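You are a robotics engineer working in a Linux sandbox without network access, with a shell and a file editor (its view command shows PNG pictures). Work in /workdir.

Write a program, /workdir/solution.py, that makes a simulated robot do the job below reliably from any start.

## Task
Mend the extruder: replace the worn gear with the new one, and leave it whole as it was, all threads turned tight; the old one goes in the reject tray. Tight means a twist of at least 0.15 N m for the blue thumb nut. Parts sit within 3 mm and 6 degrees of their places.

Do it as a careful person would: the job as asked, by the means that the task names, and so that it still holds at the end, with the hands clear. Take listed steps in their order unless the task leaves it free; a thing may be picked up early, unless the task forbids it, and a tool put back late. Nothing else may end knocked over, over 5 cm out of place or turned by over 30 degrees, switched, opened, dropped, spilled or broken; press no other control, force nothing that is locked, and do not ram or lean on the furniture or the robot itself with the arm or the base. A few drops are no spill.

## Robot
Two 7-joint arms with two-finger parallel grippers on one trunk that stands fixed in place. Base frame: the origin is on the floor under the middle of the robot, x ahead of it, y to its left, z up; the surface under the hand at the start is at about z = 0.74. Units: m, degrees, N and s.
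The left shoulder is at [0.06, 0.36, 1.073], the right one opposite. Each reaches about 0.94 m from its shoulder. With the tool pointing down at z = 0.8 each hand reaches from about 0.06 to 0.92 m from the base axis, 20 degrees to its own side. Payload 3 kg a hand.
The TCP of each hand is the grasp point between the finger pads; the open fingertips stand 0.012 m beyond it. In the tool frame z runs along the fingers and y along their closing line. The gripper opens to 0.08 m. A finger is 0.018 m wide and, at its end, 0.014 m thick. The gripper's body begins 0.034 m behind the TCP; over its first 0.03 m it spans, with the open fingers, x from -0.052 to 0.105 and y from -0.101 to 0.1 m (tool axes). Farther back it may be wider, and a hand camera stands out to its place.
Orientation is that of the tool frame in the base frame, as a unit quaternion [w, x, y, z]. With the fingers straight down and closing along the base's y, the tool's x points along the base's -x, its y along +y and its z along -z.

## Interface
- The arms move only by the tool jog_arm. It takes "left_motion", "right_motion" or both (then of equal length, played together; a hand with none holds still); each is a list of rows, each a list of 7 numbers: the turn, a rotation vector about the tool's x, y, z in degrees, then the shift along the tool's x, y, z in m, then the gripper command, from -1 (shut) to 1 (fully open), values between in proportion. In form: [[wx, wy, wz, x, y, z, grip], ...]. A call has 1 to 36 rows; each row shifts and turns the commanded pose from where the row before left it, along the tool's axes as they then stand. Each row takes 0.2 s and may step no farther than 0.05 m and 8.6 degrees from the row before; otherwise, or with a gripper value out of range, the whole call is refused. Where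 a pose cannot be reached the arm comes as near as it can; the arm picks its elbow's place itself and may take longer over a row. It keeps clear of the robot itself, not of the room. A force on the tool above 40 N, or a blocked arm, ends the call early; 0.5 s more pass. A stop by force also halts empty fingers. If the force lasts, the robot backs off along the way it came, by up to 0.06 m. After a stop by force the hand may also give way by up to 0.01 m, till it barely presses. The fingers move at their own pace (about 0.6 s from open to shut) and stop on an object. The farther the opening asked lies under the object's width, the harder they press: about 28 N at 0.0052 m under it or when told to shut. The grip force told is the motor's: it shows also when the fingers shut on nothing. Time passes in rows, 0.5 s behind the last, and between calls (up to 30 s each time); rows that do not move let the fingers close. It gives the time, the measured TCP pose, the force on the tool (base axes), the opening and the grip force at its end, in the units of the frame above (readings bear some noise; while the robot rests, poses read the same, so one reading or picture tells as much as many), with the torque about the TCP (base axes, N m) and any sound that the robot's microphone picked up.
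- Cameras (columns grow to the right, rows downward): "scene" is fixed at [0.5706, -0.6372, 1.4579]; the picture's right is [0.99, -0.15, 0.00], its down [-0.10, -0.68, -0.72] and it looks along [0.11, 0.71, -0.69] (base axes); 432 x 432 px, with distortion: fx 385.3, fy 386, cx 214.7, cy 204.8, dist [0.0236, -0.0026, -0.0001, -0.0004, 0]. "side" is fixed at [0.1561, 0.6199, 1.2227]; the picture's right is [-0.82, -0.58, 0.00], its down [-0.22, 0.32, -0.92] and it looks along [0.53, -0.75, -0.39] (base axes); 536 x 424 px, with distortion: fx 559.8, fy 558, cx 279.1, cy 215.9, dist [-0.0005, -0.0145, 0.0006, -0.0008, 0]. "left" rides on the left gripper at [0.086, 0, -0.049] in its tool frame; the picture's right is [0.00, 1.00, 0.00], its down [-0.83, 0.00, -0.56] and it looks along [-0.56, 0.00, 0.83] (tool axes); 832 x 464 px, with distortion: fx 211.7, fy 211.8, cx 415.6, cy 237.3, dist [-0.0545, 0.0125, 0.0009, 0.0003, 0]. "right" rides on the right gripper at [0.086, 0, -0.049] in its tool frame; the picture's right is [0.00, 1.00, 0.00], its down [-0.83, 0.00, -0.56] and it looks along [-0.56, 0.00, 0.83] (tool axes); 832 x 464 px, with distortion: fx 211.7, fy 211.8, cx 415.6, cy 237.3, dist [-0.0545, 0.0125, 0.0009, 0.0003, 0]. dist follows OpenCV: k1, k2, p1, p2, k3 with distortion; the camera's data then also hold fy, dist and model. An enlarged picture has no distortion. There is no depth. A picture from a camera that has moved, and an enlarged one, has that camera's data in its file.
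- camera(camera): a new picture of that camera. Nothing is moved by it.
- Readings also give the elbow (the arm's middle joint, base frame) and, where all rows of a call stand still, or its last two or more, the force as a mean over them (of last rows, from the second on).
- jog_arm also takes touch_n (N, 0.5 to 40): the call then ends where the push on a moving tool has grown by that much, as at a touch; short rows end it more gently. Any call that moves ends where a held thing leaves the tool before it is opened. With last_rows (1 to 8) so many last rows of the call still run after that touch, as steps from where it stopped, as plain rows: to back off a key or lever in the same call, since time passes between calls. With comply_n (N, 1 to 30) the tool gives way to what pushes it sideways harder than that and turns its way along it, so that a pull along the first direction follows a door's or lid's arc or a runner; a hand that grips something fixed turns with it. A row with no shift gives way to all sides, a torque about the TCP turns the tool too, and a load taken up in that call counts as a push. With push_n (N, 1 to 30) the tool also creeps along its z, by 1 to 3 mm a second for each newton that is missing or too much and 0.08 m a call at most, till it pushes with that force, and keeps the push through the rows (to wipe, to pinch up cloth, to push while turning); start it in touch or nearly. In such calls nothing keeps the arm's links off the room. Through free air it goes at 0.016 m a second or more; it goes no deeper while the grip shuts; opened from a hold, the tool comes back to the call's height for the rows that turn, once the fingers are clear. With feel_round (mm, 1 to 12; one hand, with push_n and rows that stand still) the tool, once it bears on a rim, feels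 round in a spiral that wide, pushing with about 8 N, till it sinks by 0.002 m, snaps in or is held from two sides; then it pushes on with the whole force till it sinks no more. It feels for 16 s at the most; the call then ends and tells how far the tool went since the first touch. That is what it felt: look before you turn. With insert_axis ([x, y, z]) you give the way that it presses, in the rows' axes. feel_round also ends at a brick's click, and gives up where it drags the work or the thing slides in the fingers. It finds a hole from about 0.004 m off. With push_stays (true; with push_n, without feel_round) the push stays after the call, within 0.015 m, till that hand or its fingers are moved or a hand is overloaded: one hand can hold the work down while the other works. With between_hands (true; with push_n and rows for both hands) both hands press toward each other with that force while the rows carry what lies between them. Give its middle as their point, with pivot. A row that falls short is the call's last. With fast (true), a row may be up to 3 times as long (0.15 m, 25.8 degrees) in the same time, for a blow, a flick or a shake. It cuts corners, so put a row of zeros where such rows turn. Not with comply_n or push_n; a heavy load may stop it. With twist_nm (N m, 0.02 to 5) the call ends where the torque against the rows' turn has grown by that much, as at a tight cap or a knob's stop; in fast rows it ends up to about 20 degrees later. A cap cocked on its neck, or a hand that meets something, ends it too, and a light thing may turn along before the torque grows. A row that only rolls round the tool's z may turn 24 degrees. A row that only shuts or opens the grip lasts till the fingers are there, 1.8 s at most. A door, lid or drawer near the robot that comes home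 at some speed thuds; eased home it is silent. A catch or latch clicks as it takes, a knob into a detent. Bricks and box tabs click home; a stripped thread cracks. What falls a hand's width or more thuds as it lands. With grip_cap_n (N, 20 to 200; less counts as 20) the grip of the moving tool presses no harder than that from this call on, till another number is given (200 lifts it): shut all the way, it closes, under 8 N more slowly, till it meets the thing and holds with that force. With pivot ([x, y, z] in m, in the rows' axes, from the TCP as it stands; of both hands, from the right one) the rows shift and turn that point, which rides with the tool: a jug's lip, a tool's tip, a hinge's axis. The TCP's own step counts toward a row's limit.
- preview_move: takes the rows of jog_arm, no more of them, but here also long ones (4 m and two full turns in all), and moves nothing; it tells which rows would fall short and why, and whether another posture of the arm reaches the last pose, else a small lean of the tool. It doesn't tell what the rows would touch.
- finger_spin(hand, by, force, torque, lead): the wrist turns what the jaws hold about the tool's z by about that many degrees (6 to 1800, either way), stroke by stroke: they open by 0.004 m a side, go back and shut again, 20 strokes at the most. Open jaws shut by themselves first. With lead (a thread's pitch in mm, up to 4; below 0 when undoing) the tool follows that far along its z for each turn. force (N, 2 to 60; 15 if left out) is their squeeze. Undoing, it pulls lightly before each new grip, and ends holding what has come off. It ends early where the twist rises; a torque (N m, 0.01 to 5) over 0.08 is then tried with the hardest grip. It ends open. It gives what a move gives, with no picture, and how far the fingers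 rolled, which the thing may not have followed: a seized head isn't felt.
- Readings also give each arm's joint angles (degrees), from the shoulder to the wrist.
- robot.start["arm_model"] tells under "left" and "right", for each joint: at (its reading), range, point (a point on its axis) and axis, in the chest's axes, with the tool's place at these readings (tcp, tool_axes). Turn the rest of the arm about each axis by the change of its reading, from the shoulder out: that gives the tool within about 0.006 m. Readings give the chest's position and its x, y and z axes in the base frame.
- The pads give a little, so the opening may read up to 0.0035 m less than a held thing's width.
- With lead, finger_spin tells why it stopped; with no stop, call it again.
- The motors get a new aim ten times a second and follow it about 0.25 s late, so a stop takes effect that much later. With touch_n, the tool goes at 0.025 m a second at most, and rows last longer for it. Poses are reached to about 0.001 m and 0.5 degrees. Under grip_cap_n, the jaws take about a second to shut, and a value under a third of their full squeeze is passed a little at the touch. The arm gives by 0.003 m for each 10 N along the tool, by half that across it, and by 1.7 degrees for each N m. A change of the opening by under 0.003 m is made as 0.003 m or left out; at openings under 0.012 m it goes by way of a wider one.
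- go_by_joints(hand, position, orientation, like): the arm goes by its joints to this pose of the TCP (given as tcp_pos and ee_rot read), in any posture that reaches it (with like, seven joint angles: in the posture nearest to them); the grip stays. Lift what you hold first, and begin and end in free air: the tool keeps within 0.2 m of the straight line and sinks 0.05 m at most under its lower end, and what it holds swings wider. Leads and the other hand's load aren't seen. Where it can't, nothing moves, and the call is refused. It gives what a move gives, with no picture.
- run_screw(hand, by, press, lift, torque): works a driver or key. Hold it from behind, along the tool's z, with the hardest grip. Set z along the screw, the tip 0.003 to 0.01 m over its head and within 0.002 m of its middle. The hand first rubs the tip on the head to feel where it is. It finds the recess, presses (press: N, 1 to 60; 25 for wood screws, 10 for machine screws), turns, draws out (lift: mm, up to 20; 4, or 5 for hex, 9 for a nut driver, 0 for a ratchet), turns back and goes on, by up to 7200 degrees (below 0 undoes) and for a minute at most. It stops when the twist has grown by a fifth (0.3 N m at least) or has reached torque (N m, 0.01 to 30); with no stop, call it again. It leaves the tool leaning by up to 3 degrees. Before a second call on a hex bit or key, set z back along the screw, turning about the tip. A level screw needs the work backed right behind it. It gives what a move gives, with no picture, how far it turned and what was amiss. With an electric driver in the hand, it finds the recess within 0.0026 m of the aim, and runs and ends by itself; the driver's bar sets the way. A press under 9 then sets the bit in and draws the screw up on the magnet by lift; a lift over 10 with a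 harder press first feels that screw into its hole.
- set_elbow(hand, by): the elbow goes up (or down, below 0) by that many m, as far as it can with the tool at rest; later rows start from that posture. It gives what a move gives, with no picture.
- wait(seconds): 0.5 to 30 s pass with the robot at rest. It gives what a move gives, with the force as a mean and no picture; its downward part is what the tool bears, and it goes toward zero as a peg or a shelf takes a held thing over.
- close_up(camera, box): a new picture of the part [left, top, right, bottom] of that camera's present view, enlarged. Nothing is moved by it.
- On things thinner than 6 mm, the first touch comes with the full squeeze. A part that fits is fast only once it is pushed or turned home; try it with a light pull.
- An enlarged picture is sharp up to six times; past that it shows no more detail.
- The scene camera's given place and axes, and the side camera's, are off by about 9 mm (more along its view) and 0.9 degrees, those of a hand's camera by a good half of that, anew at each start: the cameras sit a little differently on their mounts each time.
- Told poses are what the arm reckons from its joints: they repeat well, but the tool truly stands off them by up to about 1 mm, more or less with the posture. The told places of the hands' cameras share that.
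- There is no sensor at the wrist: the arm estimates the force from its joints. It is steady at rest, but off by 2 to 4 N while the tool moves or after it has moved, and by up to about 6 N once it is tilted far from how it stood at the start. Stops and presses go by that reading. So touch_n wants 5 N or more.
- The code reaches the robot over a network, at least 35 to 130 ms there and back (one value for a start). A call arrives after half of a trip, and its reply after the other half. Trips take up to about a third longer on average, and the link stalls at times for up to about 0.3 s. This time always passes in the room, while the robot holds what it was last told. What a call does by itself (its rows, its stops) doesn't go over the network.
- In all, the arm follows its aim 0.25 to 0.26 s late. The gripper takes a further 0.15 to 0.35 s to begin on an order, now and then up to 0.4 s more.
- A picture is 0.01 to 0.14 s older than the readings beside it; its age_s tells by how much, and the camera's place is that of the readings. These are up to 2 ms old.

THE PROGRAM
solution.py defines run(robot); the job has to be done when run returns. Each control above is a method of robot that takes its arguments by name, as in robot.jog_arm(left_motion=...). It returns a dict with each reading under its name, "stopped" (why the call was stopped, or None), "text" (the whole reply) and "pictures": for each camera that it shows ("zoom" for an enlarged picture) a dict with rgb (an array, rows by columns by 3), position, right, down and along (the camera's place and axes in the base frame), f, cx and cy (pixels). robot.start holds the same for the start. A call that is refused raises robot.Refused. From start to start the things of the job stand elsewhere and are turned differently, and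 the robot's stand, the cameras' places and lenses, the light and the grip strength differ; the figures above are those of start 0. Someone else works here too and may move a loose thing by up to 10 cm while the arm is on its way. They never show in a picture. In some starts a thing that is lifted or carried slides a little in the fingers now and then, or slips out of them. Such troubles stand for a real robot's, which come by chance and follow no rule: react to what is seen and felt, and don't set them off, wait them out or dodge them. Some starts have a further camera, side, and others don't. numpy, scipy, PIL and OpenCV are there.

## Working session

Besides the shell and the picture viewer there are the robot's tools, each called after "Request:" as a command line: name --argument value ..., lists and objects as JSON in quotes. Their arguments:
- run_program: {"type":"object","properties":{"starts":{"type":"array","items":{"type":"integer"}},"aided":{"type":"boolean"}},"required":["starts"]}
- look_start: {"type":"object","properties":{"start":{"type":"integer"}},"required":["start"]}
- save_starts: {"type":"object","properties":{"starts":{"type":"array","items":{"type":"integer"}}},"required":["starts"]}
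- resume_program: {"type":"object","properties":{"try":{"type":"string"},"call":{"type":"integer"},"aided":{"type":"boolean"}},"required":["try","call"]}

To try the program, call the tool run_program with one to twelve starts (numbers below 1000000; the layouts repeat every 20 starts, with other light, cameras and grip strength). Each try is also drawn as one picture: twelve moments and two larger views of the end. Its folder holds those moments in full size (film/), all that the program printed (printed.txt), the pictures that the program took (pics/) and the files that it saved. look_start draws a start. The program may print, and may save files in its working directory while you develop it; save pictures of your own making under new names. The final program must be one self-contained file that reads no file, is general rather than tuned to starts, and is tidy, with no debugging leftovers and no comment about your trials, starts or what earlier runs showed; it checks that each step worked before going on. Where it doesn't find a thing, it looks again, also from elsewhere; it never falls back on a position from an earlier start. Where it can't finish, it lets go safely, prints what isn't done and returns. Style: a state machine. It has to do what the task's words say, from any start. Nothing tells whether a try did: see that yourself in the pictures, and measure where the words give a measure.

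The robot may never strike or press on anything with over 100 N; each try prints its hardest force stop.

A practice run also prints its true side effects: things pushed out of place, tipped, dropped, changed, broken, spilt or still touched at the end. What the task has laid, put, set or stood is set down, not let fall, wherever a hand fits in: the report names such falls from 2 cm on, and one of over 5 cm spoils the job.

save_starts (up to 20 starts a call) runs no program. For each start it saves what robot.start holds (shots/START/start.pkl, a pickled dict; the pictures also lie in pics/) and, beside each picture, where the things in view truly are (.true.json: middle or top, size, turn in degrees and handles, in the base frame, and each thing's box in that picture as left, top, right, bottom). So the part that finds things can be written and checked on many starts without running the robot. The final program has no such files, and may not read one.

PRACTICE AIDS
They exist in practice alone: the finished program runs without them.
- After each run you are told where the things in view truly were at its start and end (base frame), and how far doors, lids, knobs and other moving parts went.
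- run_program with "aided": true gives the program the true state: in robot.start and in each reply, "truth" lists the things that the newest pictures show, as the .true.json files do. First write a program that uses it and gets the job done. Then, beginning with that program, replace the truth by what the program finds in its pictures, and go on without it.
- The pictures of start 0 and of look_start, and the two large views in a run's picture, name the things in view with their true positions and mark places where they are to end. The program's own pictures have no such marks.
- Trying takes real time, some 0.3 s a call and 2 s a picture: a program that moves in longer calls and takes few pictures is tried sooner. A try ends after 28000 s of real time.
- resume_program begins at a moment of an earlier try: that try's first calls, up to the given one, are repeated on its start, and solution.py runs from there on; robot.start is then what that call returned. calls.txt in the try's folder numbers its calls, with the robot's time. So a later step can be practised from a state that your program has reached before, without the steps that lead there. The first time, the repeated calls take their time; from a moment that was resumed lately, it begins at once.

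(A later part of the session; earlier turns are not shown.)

```bash
cd /workdir && ls && wc -l src/* && cat build.sh && cat src/1_geom.py
```

```text
__pycache__
build.sh
bundle.py
dev.py
ex1.py
ex2.py
ex3.py
geom_old.py
lib0.py
mont.py
my
pics
pmodel.py
runs
shots
sm.py
solution.py
src
start0
t1.py
t2.py
t3.py
t4.py
t5.py
  403 src/1_geom.py
  154 src/2_hand.py
  161 src/3_bench.py
  655 src/4_job.py
  100 src/9_debug.py
  265 src/geom.py
 1738 total
#!/bin/bash
cd /workdir
if [ "$1" = final ]; then cat src/[1-4]_*.py > solution.py; else cat src/[1-4]_*.py src/9_debug.py $2 > solution.py; fi
python3 -m py_compile solution.py && wc -l solution.py
"""Replace the worn gear of an extruder and leave the extruder whole.

The hand cameras are calibrated on the fingers and the extruder. Things are found by laying the outlines of
simple solid models on the edges in the pictures. A state machine moves one part at a time and checks each move.
"""
from enum import Enum, auto
from functools import lru_cache

import cv2
import numpy as np
from scipy.spatial.transform import Rotation

MM = 1e-3
TABLE = 0.74  # about the height of the table top


# ---------------------------------------------------------------- poses

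def unit(v):
    return v / np.maximum(np.linalg.norm(v, axis=-1, keepdims=True), 1e-12)


def pose(shift=(0, 0, 0), turn=(0, 0, 0)):
    """A 4 x 4 transform from a shift and a rotation vector in degrees."""
    m = np.eye(4)
    m[:3, :3] = cv2.Rodrigues(np.radians(np.asarray(turn, float)))[0]
    m[:3, 3] = shift
    return m


def upright(position, yaw):
    return pose(position, (0, 0, yaw))


def raised(m, height):
    return pose((0, 0, height)) @ m


def nudged(m, x):
    """The pose shifted by x[:3] and turned by x[3:], in its own axes."""
    return m @ pose(x[:3], x[3:])


def apply(m, points):
    return np.asarray(points) @ m[:3, :3].T + m[:3, 3]


def inverse(m):
    out = np.eye(4)
    out[:3, :3] = m[:3, :3].T
    out[:3, 3] = -m[:3, 3] @ m[:3, :3]
    return out


def turn_of(m):
    return Rotation.from_matrix(m[:3, :3]).as_rotvec(degrees=True)


def heading(m):
    return np.degrees(np.arctan2(m[1, 0] - m[0, 1], m[0, 0] + m[1, 1]))


def tilt(m):
    return np.degrees(np.arccos(np.clip(m[2, 2], -1, 1)))


def apart(a, b):
    return np.linalg.norm(a[:3, 3] - b[:3, 3])


def wrap(angle, about=0, period=360):
    """The equivalent of the angle that is nearest to another."""
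    return about + (angle - about + period / 2) % period - period / 2


def steps(limit, pitch):
    count = int(limit / pitch + 1e-6)
    return np.arange(-count, count + 1) * pitch


def grid(xs, ys, zs=(0,)):
    return np.stack(np.meshgrid(xs, ys, zs, indexing='ij'), -1).reshape(-1, 3).astype(float)


# ---------------------------------------------------------------- solids

# A tint is a mix of R, G and B that is higher on a solid than beside it.
RED, BLUE, YELLOW = (1, -0.5, -0.5), (-0.9, -0.1, 1), (0.7, 0.3, -1)
LIGHT, DARK, ANY = (0.4, 0.4, 0.4), (-0.4, -0.4, -0.4), (0, 0, 0)
BULK = (ANY, 0)  # the look of a solid that hides and obstructs but is not looked for


class Solid:
    """A convex solid, given as a stack of polygons (mm), with points spread along its edges."""

    def __init__(self, rings, tint=ANY, weight=1.0):
        rings = np.asarray(rings, float) * MM
        ahead = np.roll(rings, -1, axis=1)
        along = ahead - rings
        sides = unit(np.cross(along[:-1] + along[1:], np.diff(rings, axis=0)))
        caps = unit(np.cross(along[[0, -1], 0], along[[0, -1], 1])) * [[-1], [1]]
        faces = np.concatenate([[caps[0] + 0 * rings[0]], sides, [caps[1] + 0 * rings[0]]])
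        start, end, one, two = (np.concatenate([a.reshape(-1, 3), b.reshape(-1, 3)]) for a, b in (
            (rings, rings[:-1]), (ahead, rings[1:]), (faces[:-1], sides), (faces[1:], np.roll(sides, 1, axis=1))))
        counts = np.maximum(1, np.round(np.linalg.norm(end - start, axis=1) / (1.7 * MM))).astype(int)
        edge = np.repeat(np.arange(len(counts)), counts if weight else 0)
        share = (np.arange(len(edge)) - np.searchsorted(edge, edge) + 0.5) / counts[edge]
        self.points = start[edge] + share[:, None] * (end - start)[edge]
        self.tangents, self.one, self.two = unit(end - start)[edge], one[edge], two[edge]
        self.tints = np.tile(np.array(tint, float), (len(edge), 1))
        self.weights = np.full(len(edge), weight, float)
        self.corners = rings.reshape(-1, 3)
        normals = np.concatenate([caps, sides.reshape(-1, 3)])
        self.planes = np.column_stack([normals, -(normals @ self.corners.T).max(axis=1)])


def rectangle(x, y, z):
    """x and y are ranges; a single number stands for plus and minus that."""
    (x0, x1), (y0, y1) = ((-v, v) if np.isscalar(v) else sorted(v) for v in (x, y))
    return [(x0, y0, z), (x1, y0, z), (x1, y1, z), (x0, y1, z)]


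def box(x, y, z, *look):
    return Solid([rectangle(x, y, level) for level in z], *look)


def lathe(profile, *look, x=0, facets=24):
    """A round solid from its (radius, height) pairs."""
    angles = np.arange(facets) * 2 * np.pi / facets
    circle = np.column_stack([np.cos(angles), np.sin(angles), 0 * angles]) * (1 + (np.pi / facets) ** 2 / 2)
    return Solid([circle * radius + [x, 0, height] for radius, height in profile], *look)


def disc(radius, height, *look, **layout):
    """A round mark, or the mouth of a hole, on a level face."""
    return lathe([(radius, height - 0.01), (radius, height + 0.01)], *look, **layout)


class Shape:
    """A rigid thing made of convex solids."""

    def __init__(self, *solids):
        self.solids = solids
        for name in ('points', 'tangents', 'one', 'two', 'tints', 'weights', 'corners', 'planes'):
            setattr(self, name, np.concatenate([getattr(s, name) for s in solids]))
        self.first_planes = np.cumsum([0] + [len(s.planes) for s in solids[:-1]])
        self.skin = np.concatenate([self.corners, self.points[::3]])

    def hides(self, points, eye, margin):
        """Which of the points lie behind or in the shape, grown by margin, as seen from the eye."""
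        near = self.planes[:, :3] @ points.T + self.planes[:, 3:] - margin
        far = (self.planes[:, :3] @ eye + self.planes[:, 3] - margin)[:, None]
        crossing = near / np.where(near == far, 1e-12, near - far)
        enter = np.maximum.reduceat(np.where(near > 0, np.where(far > 0, 2, crossing), 0), self.first_planes)
        leave = np.minimum.reduceat(np.where(far > 0, crossing, 1), self.first_planes)
        return (enter < leave).any(axis=0)

    def distance(self, points):
        """About how far each point is from the shape; below 0 inside."""
        heights = self.planes[:, :3] @ points.T + self.planes[:, 3:]
        return np.maximum.reduceat(heights, self.first_planes).min(axis=0)


def gap(one, one_at, two, two_at):
    """About the distance between two placed shapes; below 0 where they overlap."""
    between = inverse(one_at) @ two_at
    return min(one.distance(apply(between, two.skin)).min(), two.distance(apply(inverse(between), one.skin)).min())


# ---------------------------------------------------------------- the things' shapes (mm)

# The origin of the extruder, the tray and the board is at the level of the board's top; x is their long axis.
STUD = 46
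EXTRUDER = Shape(
    box(69.8, 44.8, (0, 8.7), DARK, 0.5), box(21, 21, (8.7, 49), *BULK), box(57.6, 22.9, (49, 54), RED),
    lathe([(3.75, 54), (3.75, 101.9), (2.55, 103.1)], ANY, 2, facets=16),
    *[lathe([(7, 54), (7, 78)], *BULK, x=x, facets=12) for x in (STUD, -STUD)],
    *[lathe([(2.95, 78), (2.95, 90.6), (1.95, 91.6)], x=x, facets=12) for x in (STUD, -STUD)])
TRAY = Shape(Solid([rectangle(47.5, 38.3, 1.3), rectangle(49.6, 39.9, 24.3)], RED))
TRAY_FLOOR = 4 * MM
BOARD = Shape(box(370, 145, (-1, 0), BLUE))
BOARD_THICKNESS = 8 * MM

# The origin of a part is its middle.
NEW_GEAR = Shape(lathe([(9.5, -6.6), (9.5, -1.5)], YELLOW), lathe([(9, -1.5), (9, 7.25), (8.4, 7.85)], YELLOW),
                 disc(4.1, 7.85, ANY, 0.5))
WORN_GEAR = Shape(lathe([(9.5, -7.5), (9.5, -0.6)], BLUE), lathe([(9, -0.6), (9, 7.6), (8.5, 8.3)]),
                  disc(5, 8.3, DARK, 0.5))
BEARING = Shape(lathe([(10.4, -3.5), (10.8, -3.1), (10.8, 3.35), (10.4, 3.75)]),
                disc(9.2, 3.75, DARK), disc(6.2, 3.77, LIGHT))
COVER = Shape(box(57.9, 17.85, (-4, 3.8)), disc(4.7, 3.8, facets=16),
              *[disc(3.6, 3.8, x=x, facets=16) for x in (STUD, -STUD)])
NUT = Shape(lathe([(11.8, -4), (11.8, 6), (9.7, 7.2)], BLUE, 0.5), disc(5.9, 7.2, YELLOW, 2))
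WHEEL = Shape(lathe([(14.9, -4.8), (14.4, 5.9), (13.4, 7)], YELLOW))


# A hand's frame is the tool's, turned so that z points up from the TCP and the camera is towards -x.
TOOL = np.diag([-1.0, 1.0, -1.0, 1.0])
FINGERTIP = 12 * MM


def finger_bulk(opening):
    half = opening / 2 / MM
    return [solid for s in (1, -1) for solid in (
        box(9, (s * half, s * (half + 14)), (-FINGERTIP / MM, 6), *BULK),
        Solid([rectangle(9, (s * (half + 8), s * (half + 16)), 6),
               rectangle(9, (s * (half + 24), s * (half + 36)), 34)], *BULK))]


@lru_cache(maxsize=None)
def hand_bulk(opening):
    """The room that a hand takes up."""
    return Shape(*finger_bulk(opening), box((-105, 52), 101, (34, 120), ANY, 1))


@lru_cache(maxsize=None)
def hand_outline(opening):
    """What the camera sees of its own hand: the dark pads, the fingers behind them and the palm."""
    half = opening / 2 / MM
    pads = [solid for s in (1, -1) for solid in (
        box(8.57, (s * (half + 1), s * (half + 9.39)), (-9.25, 6.09), DARK),
        box(9.07, (s * (half - 0.3), s * (half + 2.5)), (-9.75, 6.59), *BULK),
        box(8.47, (s * (half + 9.39), s * (half + 14)), (-9.25, 6.09), *BULK))]
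    return Shape(*pads, *finger_bulk(opening)[1::2], box(32, 101, (34, 90), *BULK))


# ---------------------------------------------------------------- finding outlines in pictures

class View:
    """An undistorted picture, and the hand that took it as it then stood."""

    def __init__(self, picture, hand):
        self.rgb = np.asarray(picture['rgb'], np.float32)
        self.f, self.centre = picture['f'], np.array([picture['cx'], picture['cy']])
        self.size = np.array(self.rgb.shape[1::-1])
        self.hand, self.hand_pose, self.fingers = hand, hand.pose, hand_outline(round(hand.opening, 4))
        self.softened = {}

    @property
    def camera(self):
        return self.hand_pose @ self.hand.mount

    def pixels(self, points):
        """Where points, given in the camera's frame, fall in the picture."""
        return self.f * points[..., :2] / np.maximum(points[..., 2:], 1e-3) + self.centre

    def shows(self, pixels):
        return ((pixels > 3) & (pixels < self.size - 4)).all(axis=-1)

    def soft(self, width):
        if width not in self.softened:
            self.softened[width] = cv2.GaussianBlur(self.rgb, (0, 0), width)
        return self.softened[width]

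    def arrange(self, shape, at, others, camera=None):
        """A placed shape and the placed shapes that may hide it, in the camera's frame."""
        back = inverse(self.camera if camera is None else camera)
        blockers = list(others) + ([] if shape is self.fingers else [(self.fingers, self.hand_pose)])
        return self, shape, back @ at, [(other, back @ where) for other, where in blockers]


def sample(image, pixels):
    return cv2.remap(image, pixels.astype(np.float32), None, cv2.INTER_LINEAR, borderMode=cv2.BORDER_REPLICATE)


def outline(view, shape, seen, blockers):
    """The points of a shape's outline that the view shows, their outward normals in the picture, and their weights.

    The weights add up to 1, or to less where much of the outline is out of sight.
    """
    eye = inverse(seen)[:3, 3]
    rays = eye - shape.points
    index = np.flatnonzero((rays * shape.one).sum(1) * (rays * shape.two).sum(1) < 0)
    index = index[~shape.hides(shape.points[index], eye, -0.05 * MM)]
    whole = shape.weights[index].sum()
    points = apply(seen, shape.points[index])
    keep = view.shows(view.pixels(points)) & (points[:, 2] > 0.02)
    for other, where in blockers:
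        back = inverse(where)
        keep[keep] = ~other.hides(apply(back, points[keep]), back[:3, 3], 0.5 * MM)
    index = index[keep]
    normals = np.cross(shape.tangents[index], rays[index])
    normals *= np.sign((normals * (shape.one + shape.two)[index]).sum(1))[:, None]
    weights = shape.weights[index]
    return index, unit((normals @ seen[:3, :3].T)[:, :2]), weights / max(weights.sum(), 0.5 * whole, 1)


def falloff(change, tints, leniency=0.0):
    """How much each tint falls in a change of colour; without a tint, how large the change is."""
    size = 0.6 * np.linalg.norm(change, axis=-1)
    tinted = np.maximum(-np.einsum('nkc,nc->nk', change, tints), leniency * size)
    return np.where(tints.any(axis=1)[:, None], tinted, size)


class Match:
    """The edges in a picture that lie within reach (m) of a shape's outline."""

    def __init__(self, view, shape, seen, blockers, reach):
        index, self.normals, self.shares = outline(view, shape, seen, blockers)
        self.view, self.points, self.weights = view, shape.points[index], shape.weights[index]
        placed = apply(seen, self.points)
        pixels, self.scale = view.pixels(placed), placed[:, 2] / view.f
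        self.edges, self.clarity = pixels, 0 * self.weights
        if len(index) == 0:
            return
        span = np.maximum(reach / self.scale, 2.0)[:, None]
        offsets = steps(span.max() + 4, 1)
        line = pixels[:, None] + offsets[:, None] * self.normals[:, None]
        along = self.normals[:, None, ::-1] * [1.3, -1.3]
        colours = sum(sample(view.rgb, line + k * along) for k in (-1, 0, 1)) / 3
        slopes = cv2.filter2D(colours, -1, np.array([[-1, -3, -4, 0, 4, 3, 1]]) / 26)
        fall = falloff(slopes, shape.tints[index], 0.2)
        peaks = (fall >= np.roll(fall, 1, 1)) & (fall > np.roll(fall, -1, 1)) & (abs(offsets) <= span + 0.5)
        contrast = fall / (colours.mean(axis=2) + 30)
        merit = np.sqrt(np.clip(contrast, 0, 0.1)) * peaks * np.exp(-(offsets / span) ** 2)
        rows, best = np.arange(len(index)), merit.argmax(axis=1).clip(1, len(offsets) - 2)
        before, top, after = (fall[rows, best + k] for k in (-1, 0, 1))
        fraction = np.clip((after - before) / np.maximum(2 * (2 * top - before - after), 1e-6), -1, 1)
        self.edges = pixels + (offsets[best] + fraction)[:, None] * self.normals
        self.clarity = np.clip((contrast[rows, best] - 0.006) / 0.02, 0, 1) * (merit[rows, best] > 0)

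    def misses(self, seen):
        """How far (m) the edges lie outside the outline at this pose."""
        return ((self.edges - self.view.pixels(apply(seen, self.points))) * self.normals).sum(1) * self.scale

    def support(self, seen):
        """The share of the outline that lies on an edge."""
        close = abs(self.misses(seen)) < 0.5 * MM + 0.7 * self.scale
        return self.shares @ (self.clarity * close)


def adjust(layout, spread, reach):
    """Find the parameters that lay outlines on the edges within reach of them.

    layout(x) lists arranged shapes; spread tells about how far each parameter may stray from 0.
    Gives the parameters and the support of each outline.
    """
    spread = np.asarray(spread, float)
    free = np.flatnonzero(spread)
    x = np.zeros(len(spread))

    def misses(values):
        return np.concatenate([m.misses(item[2]) for m, item in zip(matches, layout(values))])

    for span in (reach, 0.7 * reach, 0.5 * reach, 1 * MM, 0.7 * MM):
        matches = [Match(*item, span) for item in layout(x)]
        miss = misses(x)
        slopes = np.column_stack([(misses(x + 1e-4 * np.diag(spread)[i]) - miss) / 1e-4 for i in free])
        trust = np.concatenate([m.weights * m.clarity / (0.6 * MM + m.scale) ** 2 for m in matches])
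        blur = np.concatenate([0.15 * MM + 0.3 * m.scale for m in matches])
        step = np.zeros(len(free))
        for slack in span * np.array([1, 0.5, 0.3, 0.3]):
            weighted = slopes.T * trust / (1 + ((miss + slopes @ step) / (blur + slack)) ** 2) ** 2
            step = -np.linalg.solve(weighted @ slopes + np.eye(len(free)), weighted @ miss + x[free] / spread[free])
        x[free] += step * spread[free]
    return x, [m.support(item[2]) for m, item in zip(matches, layout(x))]


def refine(views, shape, at, others, spread, reach=2.5 * MM):
    """The pose near a given one that fits the views best, and its support in the last of them."""
    arranged = [view.arrange(shape, at, others) for view in views]
    x, support = adjust(lambda x: [(v, s, nudged(seen, x), b) for v, s, seen, b in arranged], spread, reach)
    return nudged(at, x), support[-1]


def scores(view, shape, seen, blockers, shifts, pitch):
    """How well an outline fits when moved by each of the shifts (camera's axes), which lie pitch apart."""
    index, normals, shares = outline(view, shape, seen, blockers)
    if len(index) == 0:
        return np.zeros(len(shifts))
    stride = 1 + len(index) // 100
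    index, normals, shares = index[::stride], normals[::stride], shares[::stride] * stride
    points = apply(seen, shape.points[index])
    width = max(0.75, round(2 * pitch * view.f / points[:, 2].mean()) / 4)
    soft, pixels = view.soft(width), view.pixels(points[:, None] + shifts)
    across = normals[:, None] * width
    along = across[..., ::-1] * [1, -1]
    inner, outer = sample(soft, pixels - across), sample(soft, pixels + across)
    askew = 0.3 * np.linalg.norm(sample(soft, pixels + along) - sample(soft, pixels - along), axis=-1)
    contrast = (falloff(outer - inner, shape.tints[index]) - askew) / ((inner + outer).mean(axis=2) / 2 + 30)
    return shares @ (np.clip(contrast / 0.12, 0, 1) * view.shows(pixels))


def search(view, members, starts, shifts, pitch, others=()):
    """For each start, the best of the shifts (base axes) for a group of shapes; as (score, pose), best first.

    members lists the shapes with their poses in the group's frame.
    """
    found, moves = [], shifts @ view.camera[:3, :3]
    for start in starts:
        placed = [(shape, start @ local) for shape, local in members]
        total = np.mean([scores(*view.arrange(*item, [p for p in placed if p is not item] + list(others)), moves, pitch)
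                         for item in placed], axis=0)
        found.append((total.max(), pose(shifts[total.argmax()]) @ start))
    return sorted(found, key=lambda item: -item[0])


def search_around(view, shape, starts, radius, pitch):
    """The same for one shape over a wide level area, tile by tile."""
    tile = steps(0.03, pitch)
    centres = grid(*[steps(radius + 0.029, 0.06)] * 2)
    return search(view, [(shape, np.eye(4))], [pose(c) @ start for c in centres for start in starts],
                  grid(tile, tile), pitch)
```

```bash
cd /workdir && cat src/2_hand.py src/3_bench.py
```

```text
# ---------------------------------------------------------------- hands

class Mishap(Exception):
    """A step went wrong in a way that another attempt may mend."""


class GiveUp(Exception):
    """The job can't be finished."""


def split(m):
    """A hand's pose as its yaw and its lean, a rotation vector in the axes that the yaw leaves."""
    yaw = heading(m)
    return yaw, turn_of(pose(turn=(0, 0, -yaw)) @ m)


class Hand:
    """One arm with its gripper and camera."""

    TRAVEL, CARRY, CAREFUL, CREEP = 0.04, 0.025, 0.005, 0.002  # m for each row of 0.2 s
    WIDE_OPEN = 0.08

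    def __init__(self, robot, side, yaws, home_yaw):
        self.robot, self.side, self.yaws, self.home_yaw = robot, side, yaws, home_yaw
        self.reading = robot.start
        self.asked = self.WIDE_OPEN
        self.load = None
        self.calibrated = False
        picture = robot.start['pictures'][side]
        camera = np.eye(4)
        camera[:3] = np.column_stack([picture[key] for key in ('right', 'down', 'along', 'position')])
        camera[:3, :3] = Rotation.from_matrix(camera[:3, :3]).as_matrix()
        self.mount = inverse(self.pose) @ camera
        self.lens = np.array([[picture['f'], 0, picture['cx']], [0, picture['f'], picture['cy']], [0, 0, 1]])
        self.distortion = np.array(picture.get('dist', [0] * 5), float)
        self.picture_size = np.array(np.shape(picture['rgb'])[1::-1])

    def read(self, name):
        return np.array(self.reading[f'{self.side}_{name}'], float)

    @property
    def pose(self):
        m = pose(self.read('tcp_pos'))
        m[:3, :3] = Rotation.from_quat(np.roll(self.read('ee_rot'), -1)).as_matrix()
        return m @ TOOL

    @property
    def position(self):
        return self.read('tcp_pos')

    @property
    def opening(self):
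        return float(self.read('opening'))

    @property
    def push(self):
        """The upward force on the hand."""
        return self.read('wrist_force')[2]

    def unwound(self, yaw):
        return wrap(yaw, np.mean(self.yaws))

    def can_turn_to(self, yaw):
        return self.yaws[0] <= self.unwound(yaw) <= self.yaws[1]

    def heard(self, sound):
        return any('heard' in line and sound in line for line in self.reading['text'].splitlines())

    def row(self, step=np.eye(4)):
        """The row for a step in the hand's own axes."""
        step = TOOL @ step @ TOOL
        return [float(v) for v in (*turn_of(step), *step[:3, 3], 2 * self.asked / self.WIDE_OPEN - 1)]

    def play(self, rows, **options):
        """Run rows. Tells whether a stop that the options ask for ended them."""
        for first in range(0, len(rows), 36):
            try:
                self.reading = self.robot.jog_arm(**{f'{self.side}_motion': rows[first:first + 36]}, **options)
            except self.robot.Refused as refusal:
                raise Mishap(f'a move was refused: {refusal}')
            stopped = self.reading['stopped']
            if self.load and ('left the tool' in (stopped or '') or self.opening < 0.25 * self.load.width):
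                part, self.load = self.load, None
                part.lose()
                raise Mishap(f'the {part.name} slipped from the fingers')
            if stopped and not options:
                raise Mishap(f'the {self.side} hand was {stopped}')
            if stopped:
                return True
        return False

    def path(self, target, pace):
        start = self.pose
        (yaw0, lean0), (yaw1, lean1) = split(start), split(target)
        a = np.array([*start[:3, 3], self.unwound(yaw0), *lean0])
        b = np.array([*target[:3, 3], self.unwound(yaw1), *lean1])
        count = int(max(apart(start, target) / pace, np.linalg.norm((b - a)[3:]) / 7.5)) + 1
        poses = [upright(v[:3], v[3]) @ pose(turn=v[4:]) for v in np.linspace(a, b, count + 1)]
        return [self.row(inverse(here) @ there) for here, there in zip(poses, poses[1:])]

    def go(self, target, pace=None):
        """Go straight to a pose through free air."""
        self.play(self.path(target, pace or (self.CARRY if self.load else self.TRAVEL)) + [self.row()])

    def reach(self, target, tolerance=0.3 * MM):
        """Take out what is left of the error after a move."""
        for _ in range(3):
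            if apart(self.pose, target) < tolerance and np.linalg.norm(turn_of(inverse(self.pose) @ target)) < 0.3:
                return
            self.go(target, self.CAREFUL)
        if apart(self.pose, target) > 2 * MM:
            raise Mishap(f'the {self.side} hand does not get to its aim')

    def feel(self, target, force=8, pace=CAREFUL):
        """Go slowly to a pose. Tells whether a touch ended the move before."""
        return self.play(self.path(target, pace), touch_n=force)

    def approach(self, target):
        """Go slowly to a pose that should be free."""
        if self.feel(target, 10):
            raise Mishap(f'the {self.side} hand met something on its way')

    def shift(self, height, pace=CREEP):
        """Move the hand's aim up or down, whatever it bears on."""
        count = int(np.ceil(abs(height) / pace))
        self.play([self.row(pose(self.pose[2, :3] * height / count))] * count)

    def grip(self, opening):
        self.asked = min(opening, self.WIDE_OPEN)
        self.play([self.row()])

    def rolling(self, start, angle, shift=(0, 0, 0), about=(0, 0, 0), pace=24):
        """Rows that turn the hand from a pose about its z through a point of its own and shift it (base axes)."""
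        count = int(np.ceil(abs(angle) / pace - 1e-6))
        poses = [pose(share * np.asarray(shift)) @ start @ upright(about, share * angle) @ pose(-np.asarray(about))
                 for share in np.linspace(0, 1, count + 1)]
        return [[0.0, 0.0, -angle / count] + self.row(inverse(here) @ there)[3:] for here, there in zip(poses, poses[1:])]

    def look(self, points=None, margin=0.01):
        """A picture of the whole view, or one enlarged to take in the points (base frame) and a margin."""
        low, high = np.zeros(2), self.picture_size
        if points is not None:
            seen = apply(inverse(self.pose @ self.mount), points)
            seen[:, 2] = np.maximum(seen[:, 2], 0.4 * np.linalg.norm(seen, axis=1))
            pixels = cv2.projectPoints(seen, np.zeros(3), np.zeros(3), self.lens, self.distortion)[0][:, 0]
            border = margin * self.lens[0, 0] / seen[:, 2].mean()
            low, high = np.clip([pixels.min(0) - border, pixels.max(0) + border], 0, self.picture_size)
            half = np.maximum((high - low) / 2, self.picture_size / 12)
            middle = np.clip((low + high) / 2, half, self.picture_size - half)
            low, high = middle - half, middle + half
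        reply = self.robot.close_up(camera=self.side, box=[int(round(v)) for v in (*low, *high)])
        return View(reply['pictures']['zoom'], self)


# ---------------------------------------------------------------- what is known about the bench

class Thing:
    """A shape at a pose, which may ride on another thing or on a hand."""

    def __init__(self, name, shape):
        self.name, self.shape = name, shape
        self.carrier, self.local, self.known = None, np.eye(4), False

    @property
    def pose(self):
        return self.local if self.carrier is None else self.carrier.pose @ self.local

    def put(self, at, carrier=None):
        self.carrier, self.local, self.known = carrier, at if carrier is None else inverse(carrier.pose) @ at, True

    def lose(self):
        self.put(self.pose)
        self.known = False

    def corners(self):
        return apply(self.pose, self.shape.corners)


class Part(Thing):
    """A part of the extruder. Lengths are in mm: its width in the fingers and its height, how far over its middle
    the TCP holds it, the middle's place on the extruder, and the height of the top of the pin that it goes on.
    """

    def __init__(self, name, shape, width, height, hold, seat, pin_top, fixing=None, yaw=0, period=30):
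        super().__init__(name, shape)
        self.width, self.height, self.hold, self.pin_top = width * MM, height * MM, hold * MM, pin_top * MM
        self.seat = upright(np.array(seat) * MM, yaw)
        self.fixing = fixing
        self.period = period  # turns by this angle leave its outline as it is
        self.round = period < 180
        self.clear_opening = self.width + 0.014
        self.entry = self.pin_top + self.height / 2 - self.seat[2, 3]  # height over the seat where it meets the pin


class Bench:
    """The things on the board, where they were last seen, and where the board was seen to be bare."""

    CELL = 2 * MM

    def __init__(self):
        self.extruder, self.tray, self.board = Thing('extruder', EXTRUDER), Thing('tray', TRAY), Thing('board', BOARD)
        self.worn_gear = Part('worn gear', WORN_GEAR, 18, 16, 12.5, (0, 0, 62), 103)
        self.new_gear = Part('new gear', NEW_GEAR, 18, 16, 12.5, (0, 0, 62), 103)
        self.bearing = Part('bearing', BEARING, 22, 7, 9.5, (0, 0, 73.5), 103)
        self.cover = Part('cover', COVER, 36, 8, 9, (0, 0, 82), 103, period=180)
        self.nuts = [Part('thumb nut', NUT, 24, 14, 7.5, (x, 0, 93), 91.6, 'thread') for x in (-STUD, STUD)]
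        self.wheel = Part('feed wheel', WHEEL, 30, 14, 6, (0, 0, 100), 103, 'push fit', yaw=15)
        self.fitted = [self.worn_gear, self.bearing, self.cover, *self.nuts, self.wheel]
        for part in self.fitted:
            part.put(part.seat, self.extruder)
        self.parts = self.fitted + [self.new_gear]
        self.cells = grid(steps(0.37, self.CELL), steps(0.145, self.CELL)).reshape(371, 145, 3)
        self.bare = np.zeros(self.cells.shape[:2], bool)
        self.cluttered = self.bare.copy()

    @property
    def level(self):
        """The height of the board's top."""
        return self.extruder.pose[2, 3] if self.extruder.known else TABLE + BOARD_THICKNESS

    def placed(self, *skipped):
        """The shapes and poses of the things on the board, but for some."""
        return [(t.shape, t.pose) for t in (self.extruder, self.tray, *self.parts) if t.known and t not in skipped]

    def assembly(self):
        return [self.extruder] + [part for part in self.parts if part.known and part.carrier is self.extruder]

    def assembly_members(self):
        """The shapes that show of the extruder, with their poses in its frame."""
        parts = self.assembly()[1:]
        if self.cover in parts:
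            parts = [part for part in parts if part.seat[2, 3] >= self.cover.seat[2, 3]]
        return [(EXTRUDER, np.eye(4))] + [(part.shape, part.local) for part in parts]

    def note_clutter(self, view):
        """Note where a view shows bare board, and where it shows sharp edges that belong to no known thing."""
        back = inverse(view.camera)
        seen = apply(back @ self.board.pose, self.cells)
        pixels, per_mm = view.pixels(seen), MM * view.f / (view.camera[2, 3] - self.level)
        covered = np.zeros(view.rgb.shape[:2], np.uint8)
        for shape, at in self.placed() + [(view.fingers, view.hand_pose)]:
            for solid in shape.solids:
                corners = apply(back @ at, solid.corners)
                corners = view.pixels(corners[corners[:, 2] > 0.002]).astype(np.int32)
                if len(corners) > 2:
                    cv2.fillConvexPoly(covered, cv2.convexHull(corners), 255)
        sharp = abs(np.log((view.soft(1.0) + 20) / (view.soft(2.5) + 20))).mean(axis=2) > 0.04
        sharp = cv2.morphologyEx(sharp.astype(np.uint8) * 255, cv2.MORPH_OPEN, np.ones((2, 2), np.uint8))
        covered, sharp = (sample(cv2.dilate(mask, np.ones((2 * int(by * per_mm) + 3,) * 2, np.uint8)), pixels) > 0
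                          for mask, by in ((covered, 4), (sharp, 1)))
        fresh = view.shows(pixels) & ~covered & (seen[..., 2] > 0.02) & (np.linalg.norm(seen, axis=-1) < 0.36)
        self.bare[fresh], self.cluttered[fresh] = ~sharp[fresh], sharp[fresh]

    def under_fingers(self, hand_pose, opening, margin):
        """The board's cells that lie under the open fingers."""
        x, y, _ = np.moveaxis(apply(inverse(upright(hand_pose[:3, 3], heading(hand_pose))) @ self.board.pose, self.cells), -1, 0)
        return (abs(x) < 0.009 + margin) & (abs(abs(y) - opening / 2 - 0.007) < 0.007 + margin)

    def under(self, part, at, margin):
        """The board's cells that lie under a part."""
        x, y, _ = np.moveaxis(apply(inverse(at) @ self.board.pose, self.cells), -1, 0)
        length, width, _ = part.shape.corners.max(axis=0)
        return np.hypot(x, y) < length + margin if part.round else (abs(x) < length + margin) & (abs(y) < width + margin)

    def clearance(self, hand_pose, opening, *skipped):
        """How near the hand comes to a known thing on its way down to a pose."""
        bulk = hand_bulk(round(opening, 3))
        near = [(shape, at) for shape, at in self.placed(*skipped) if apart(at, hand_pose) < 0.25]
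        return min([1] + [gap(bulk, raised(hand_pose, lift), *item) for item in near for lift in (0, 0.02, 0.04)])

    def overhang(self, hand_pose):
        """How far the hand juts out over the board's far edge, behind which other things stand."""
        across = self.board.pose[:3, 1] * np.sign(self.board.pose[0, 1])
        corners = apply(hand_pose, hand_bulk(0.08).corners) - self.board.pose[:3, 3]
        return max(0.0, (corners @ across).max() - BOARD.corners[:, 1].max())

    def fits_at(self, part, at, margin):
        """Whether the part and the fingers round it have bare board at this pose."""
        hold = raised(at, part.hold)
        room = self.under(part, at, margin) | self.under_fingers(hold, part.clear_opening, margin)
        return self.bare[room].all() and self.clearance(hold, part.clear_opening, part) > margin

    def parking_place(self, part, hand):
        """The bare place nearest to the extruder, on the hand's side, that leaves room to take up every part."""
        taken = ~self.bare
        for other in self.parts:
            if other.known and other.carrier is None and other is not part:
                taken |= self.under(other, other.pose, 0.008)
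                taken |= self.under_fingers(other.pose, other.clear_opening, 0.002)
        if part is not self.cover and self.cover.carrier is self.extruder:
            reserved = self.place_among(taken, self.cover, hand, farthest=True)
            if reserved is not None:
                taken |= self.under(self.cover, reserved, 0.008)
                taken |= self.under_fingers(reserved, self.cover.clear_opening, 0.002)
        place = self.place_among(taken, part, hand)
        return place if place is not None else self.place_among(~self.bare, part, hand)

    def place_among(self, taken, part, hand, farthest=False):
        yaw = wrap(heading(self.board.pose), hand.home_yaw, 180) + heading(part.seat)
        middle = upright(self.board.pose[:3, 3], yaw)
        print_ = self.under(part, middle, 0.007) | self.under_fingers(middle, part.clear_opening, 0.006)
        crowded = cv2.filter2D(np.pad(taken, 40, constant_values=True).astype(np.float32), -1,
                               print_[145:226, 32:113].astype(np.float32))[40:-40, 40:-40] > 0.5
        spots = apply(self.board.pose, self.cells[::3, ::3][~crowded[::3, ::3]])
        offsets = spots - self.extruder.pose[:3, 3]
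        order = np.argsort(abs(offsets[:, 1]) + 0.1 * abs(offsets[:, 0]))
        for i in order[::-1] if farthest else order:
            at = upright((*spots[i, :2], self.level + part.height / 2), yaw)
            hold = raised(at, part.hold)
            if (offsets[i, 1] * hand.home_yaw < 0 and abs(offsets[i, 1]) > 0.1 and self.overhang(hold) < 0.02
                    and self.clearance(hold, part.clear_opening, part) > 0.01):
                return at
        return None
```

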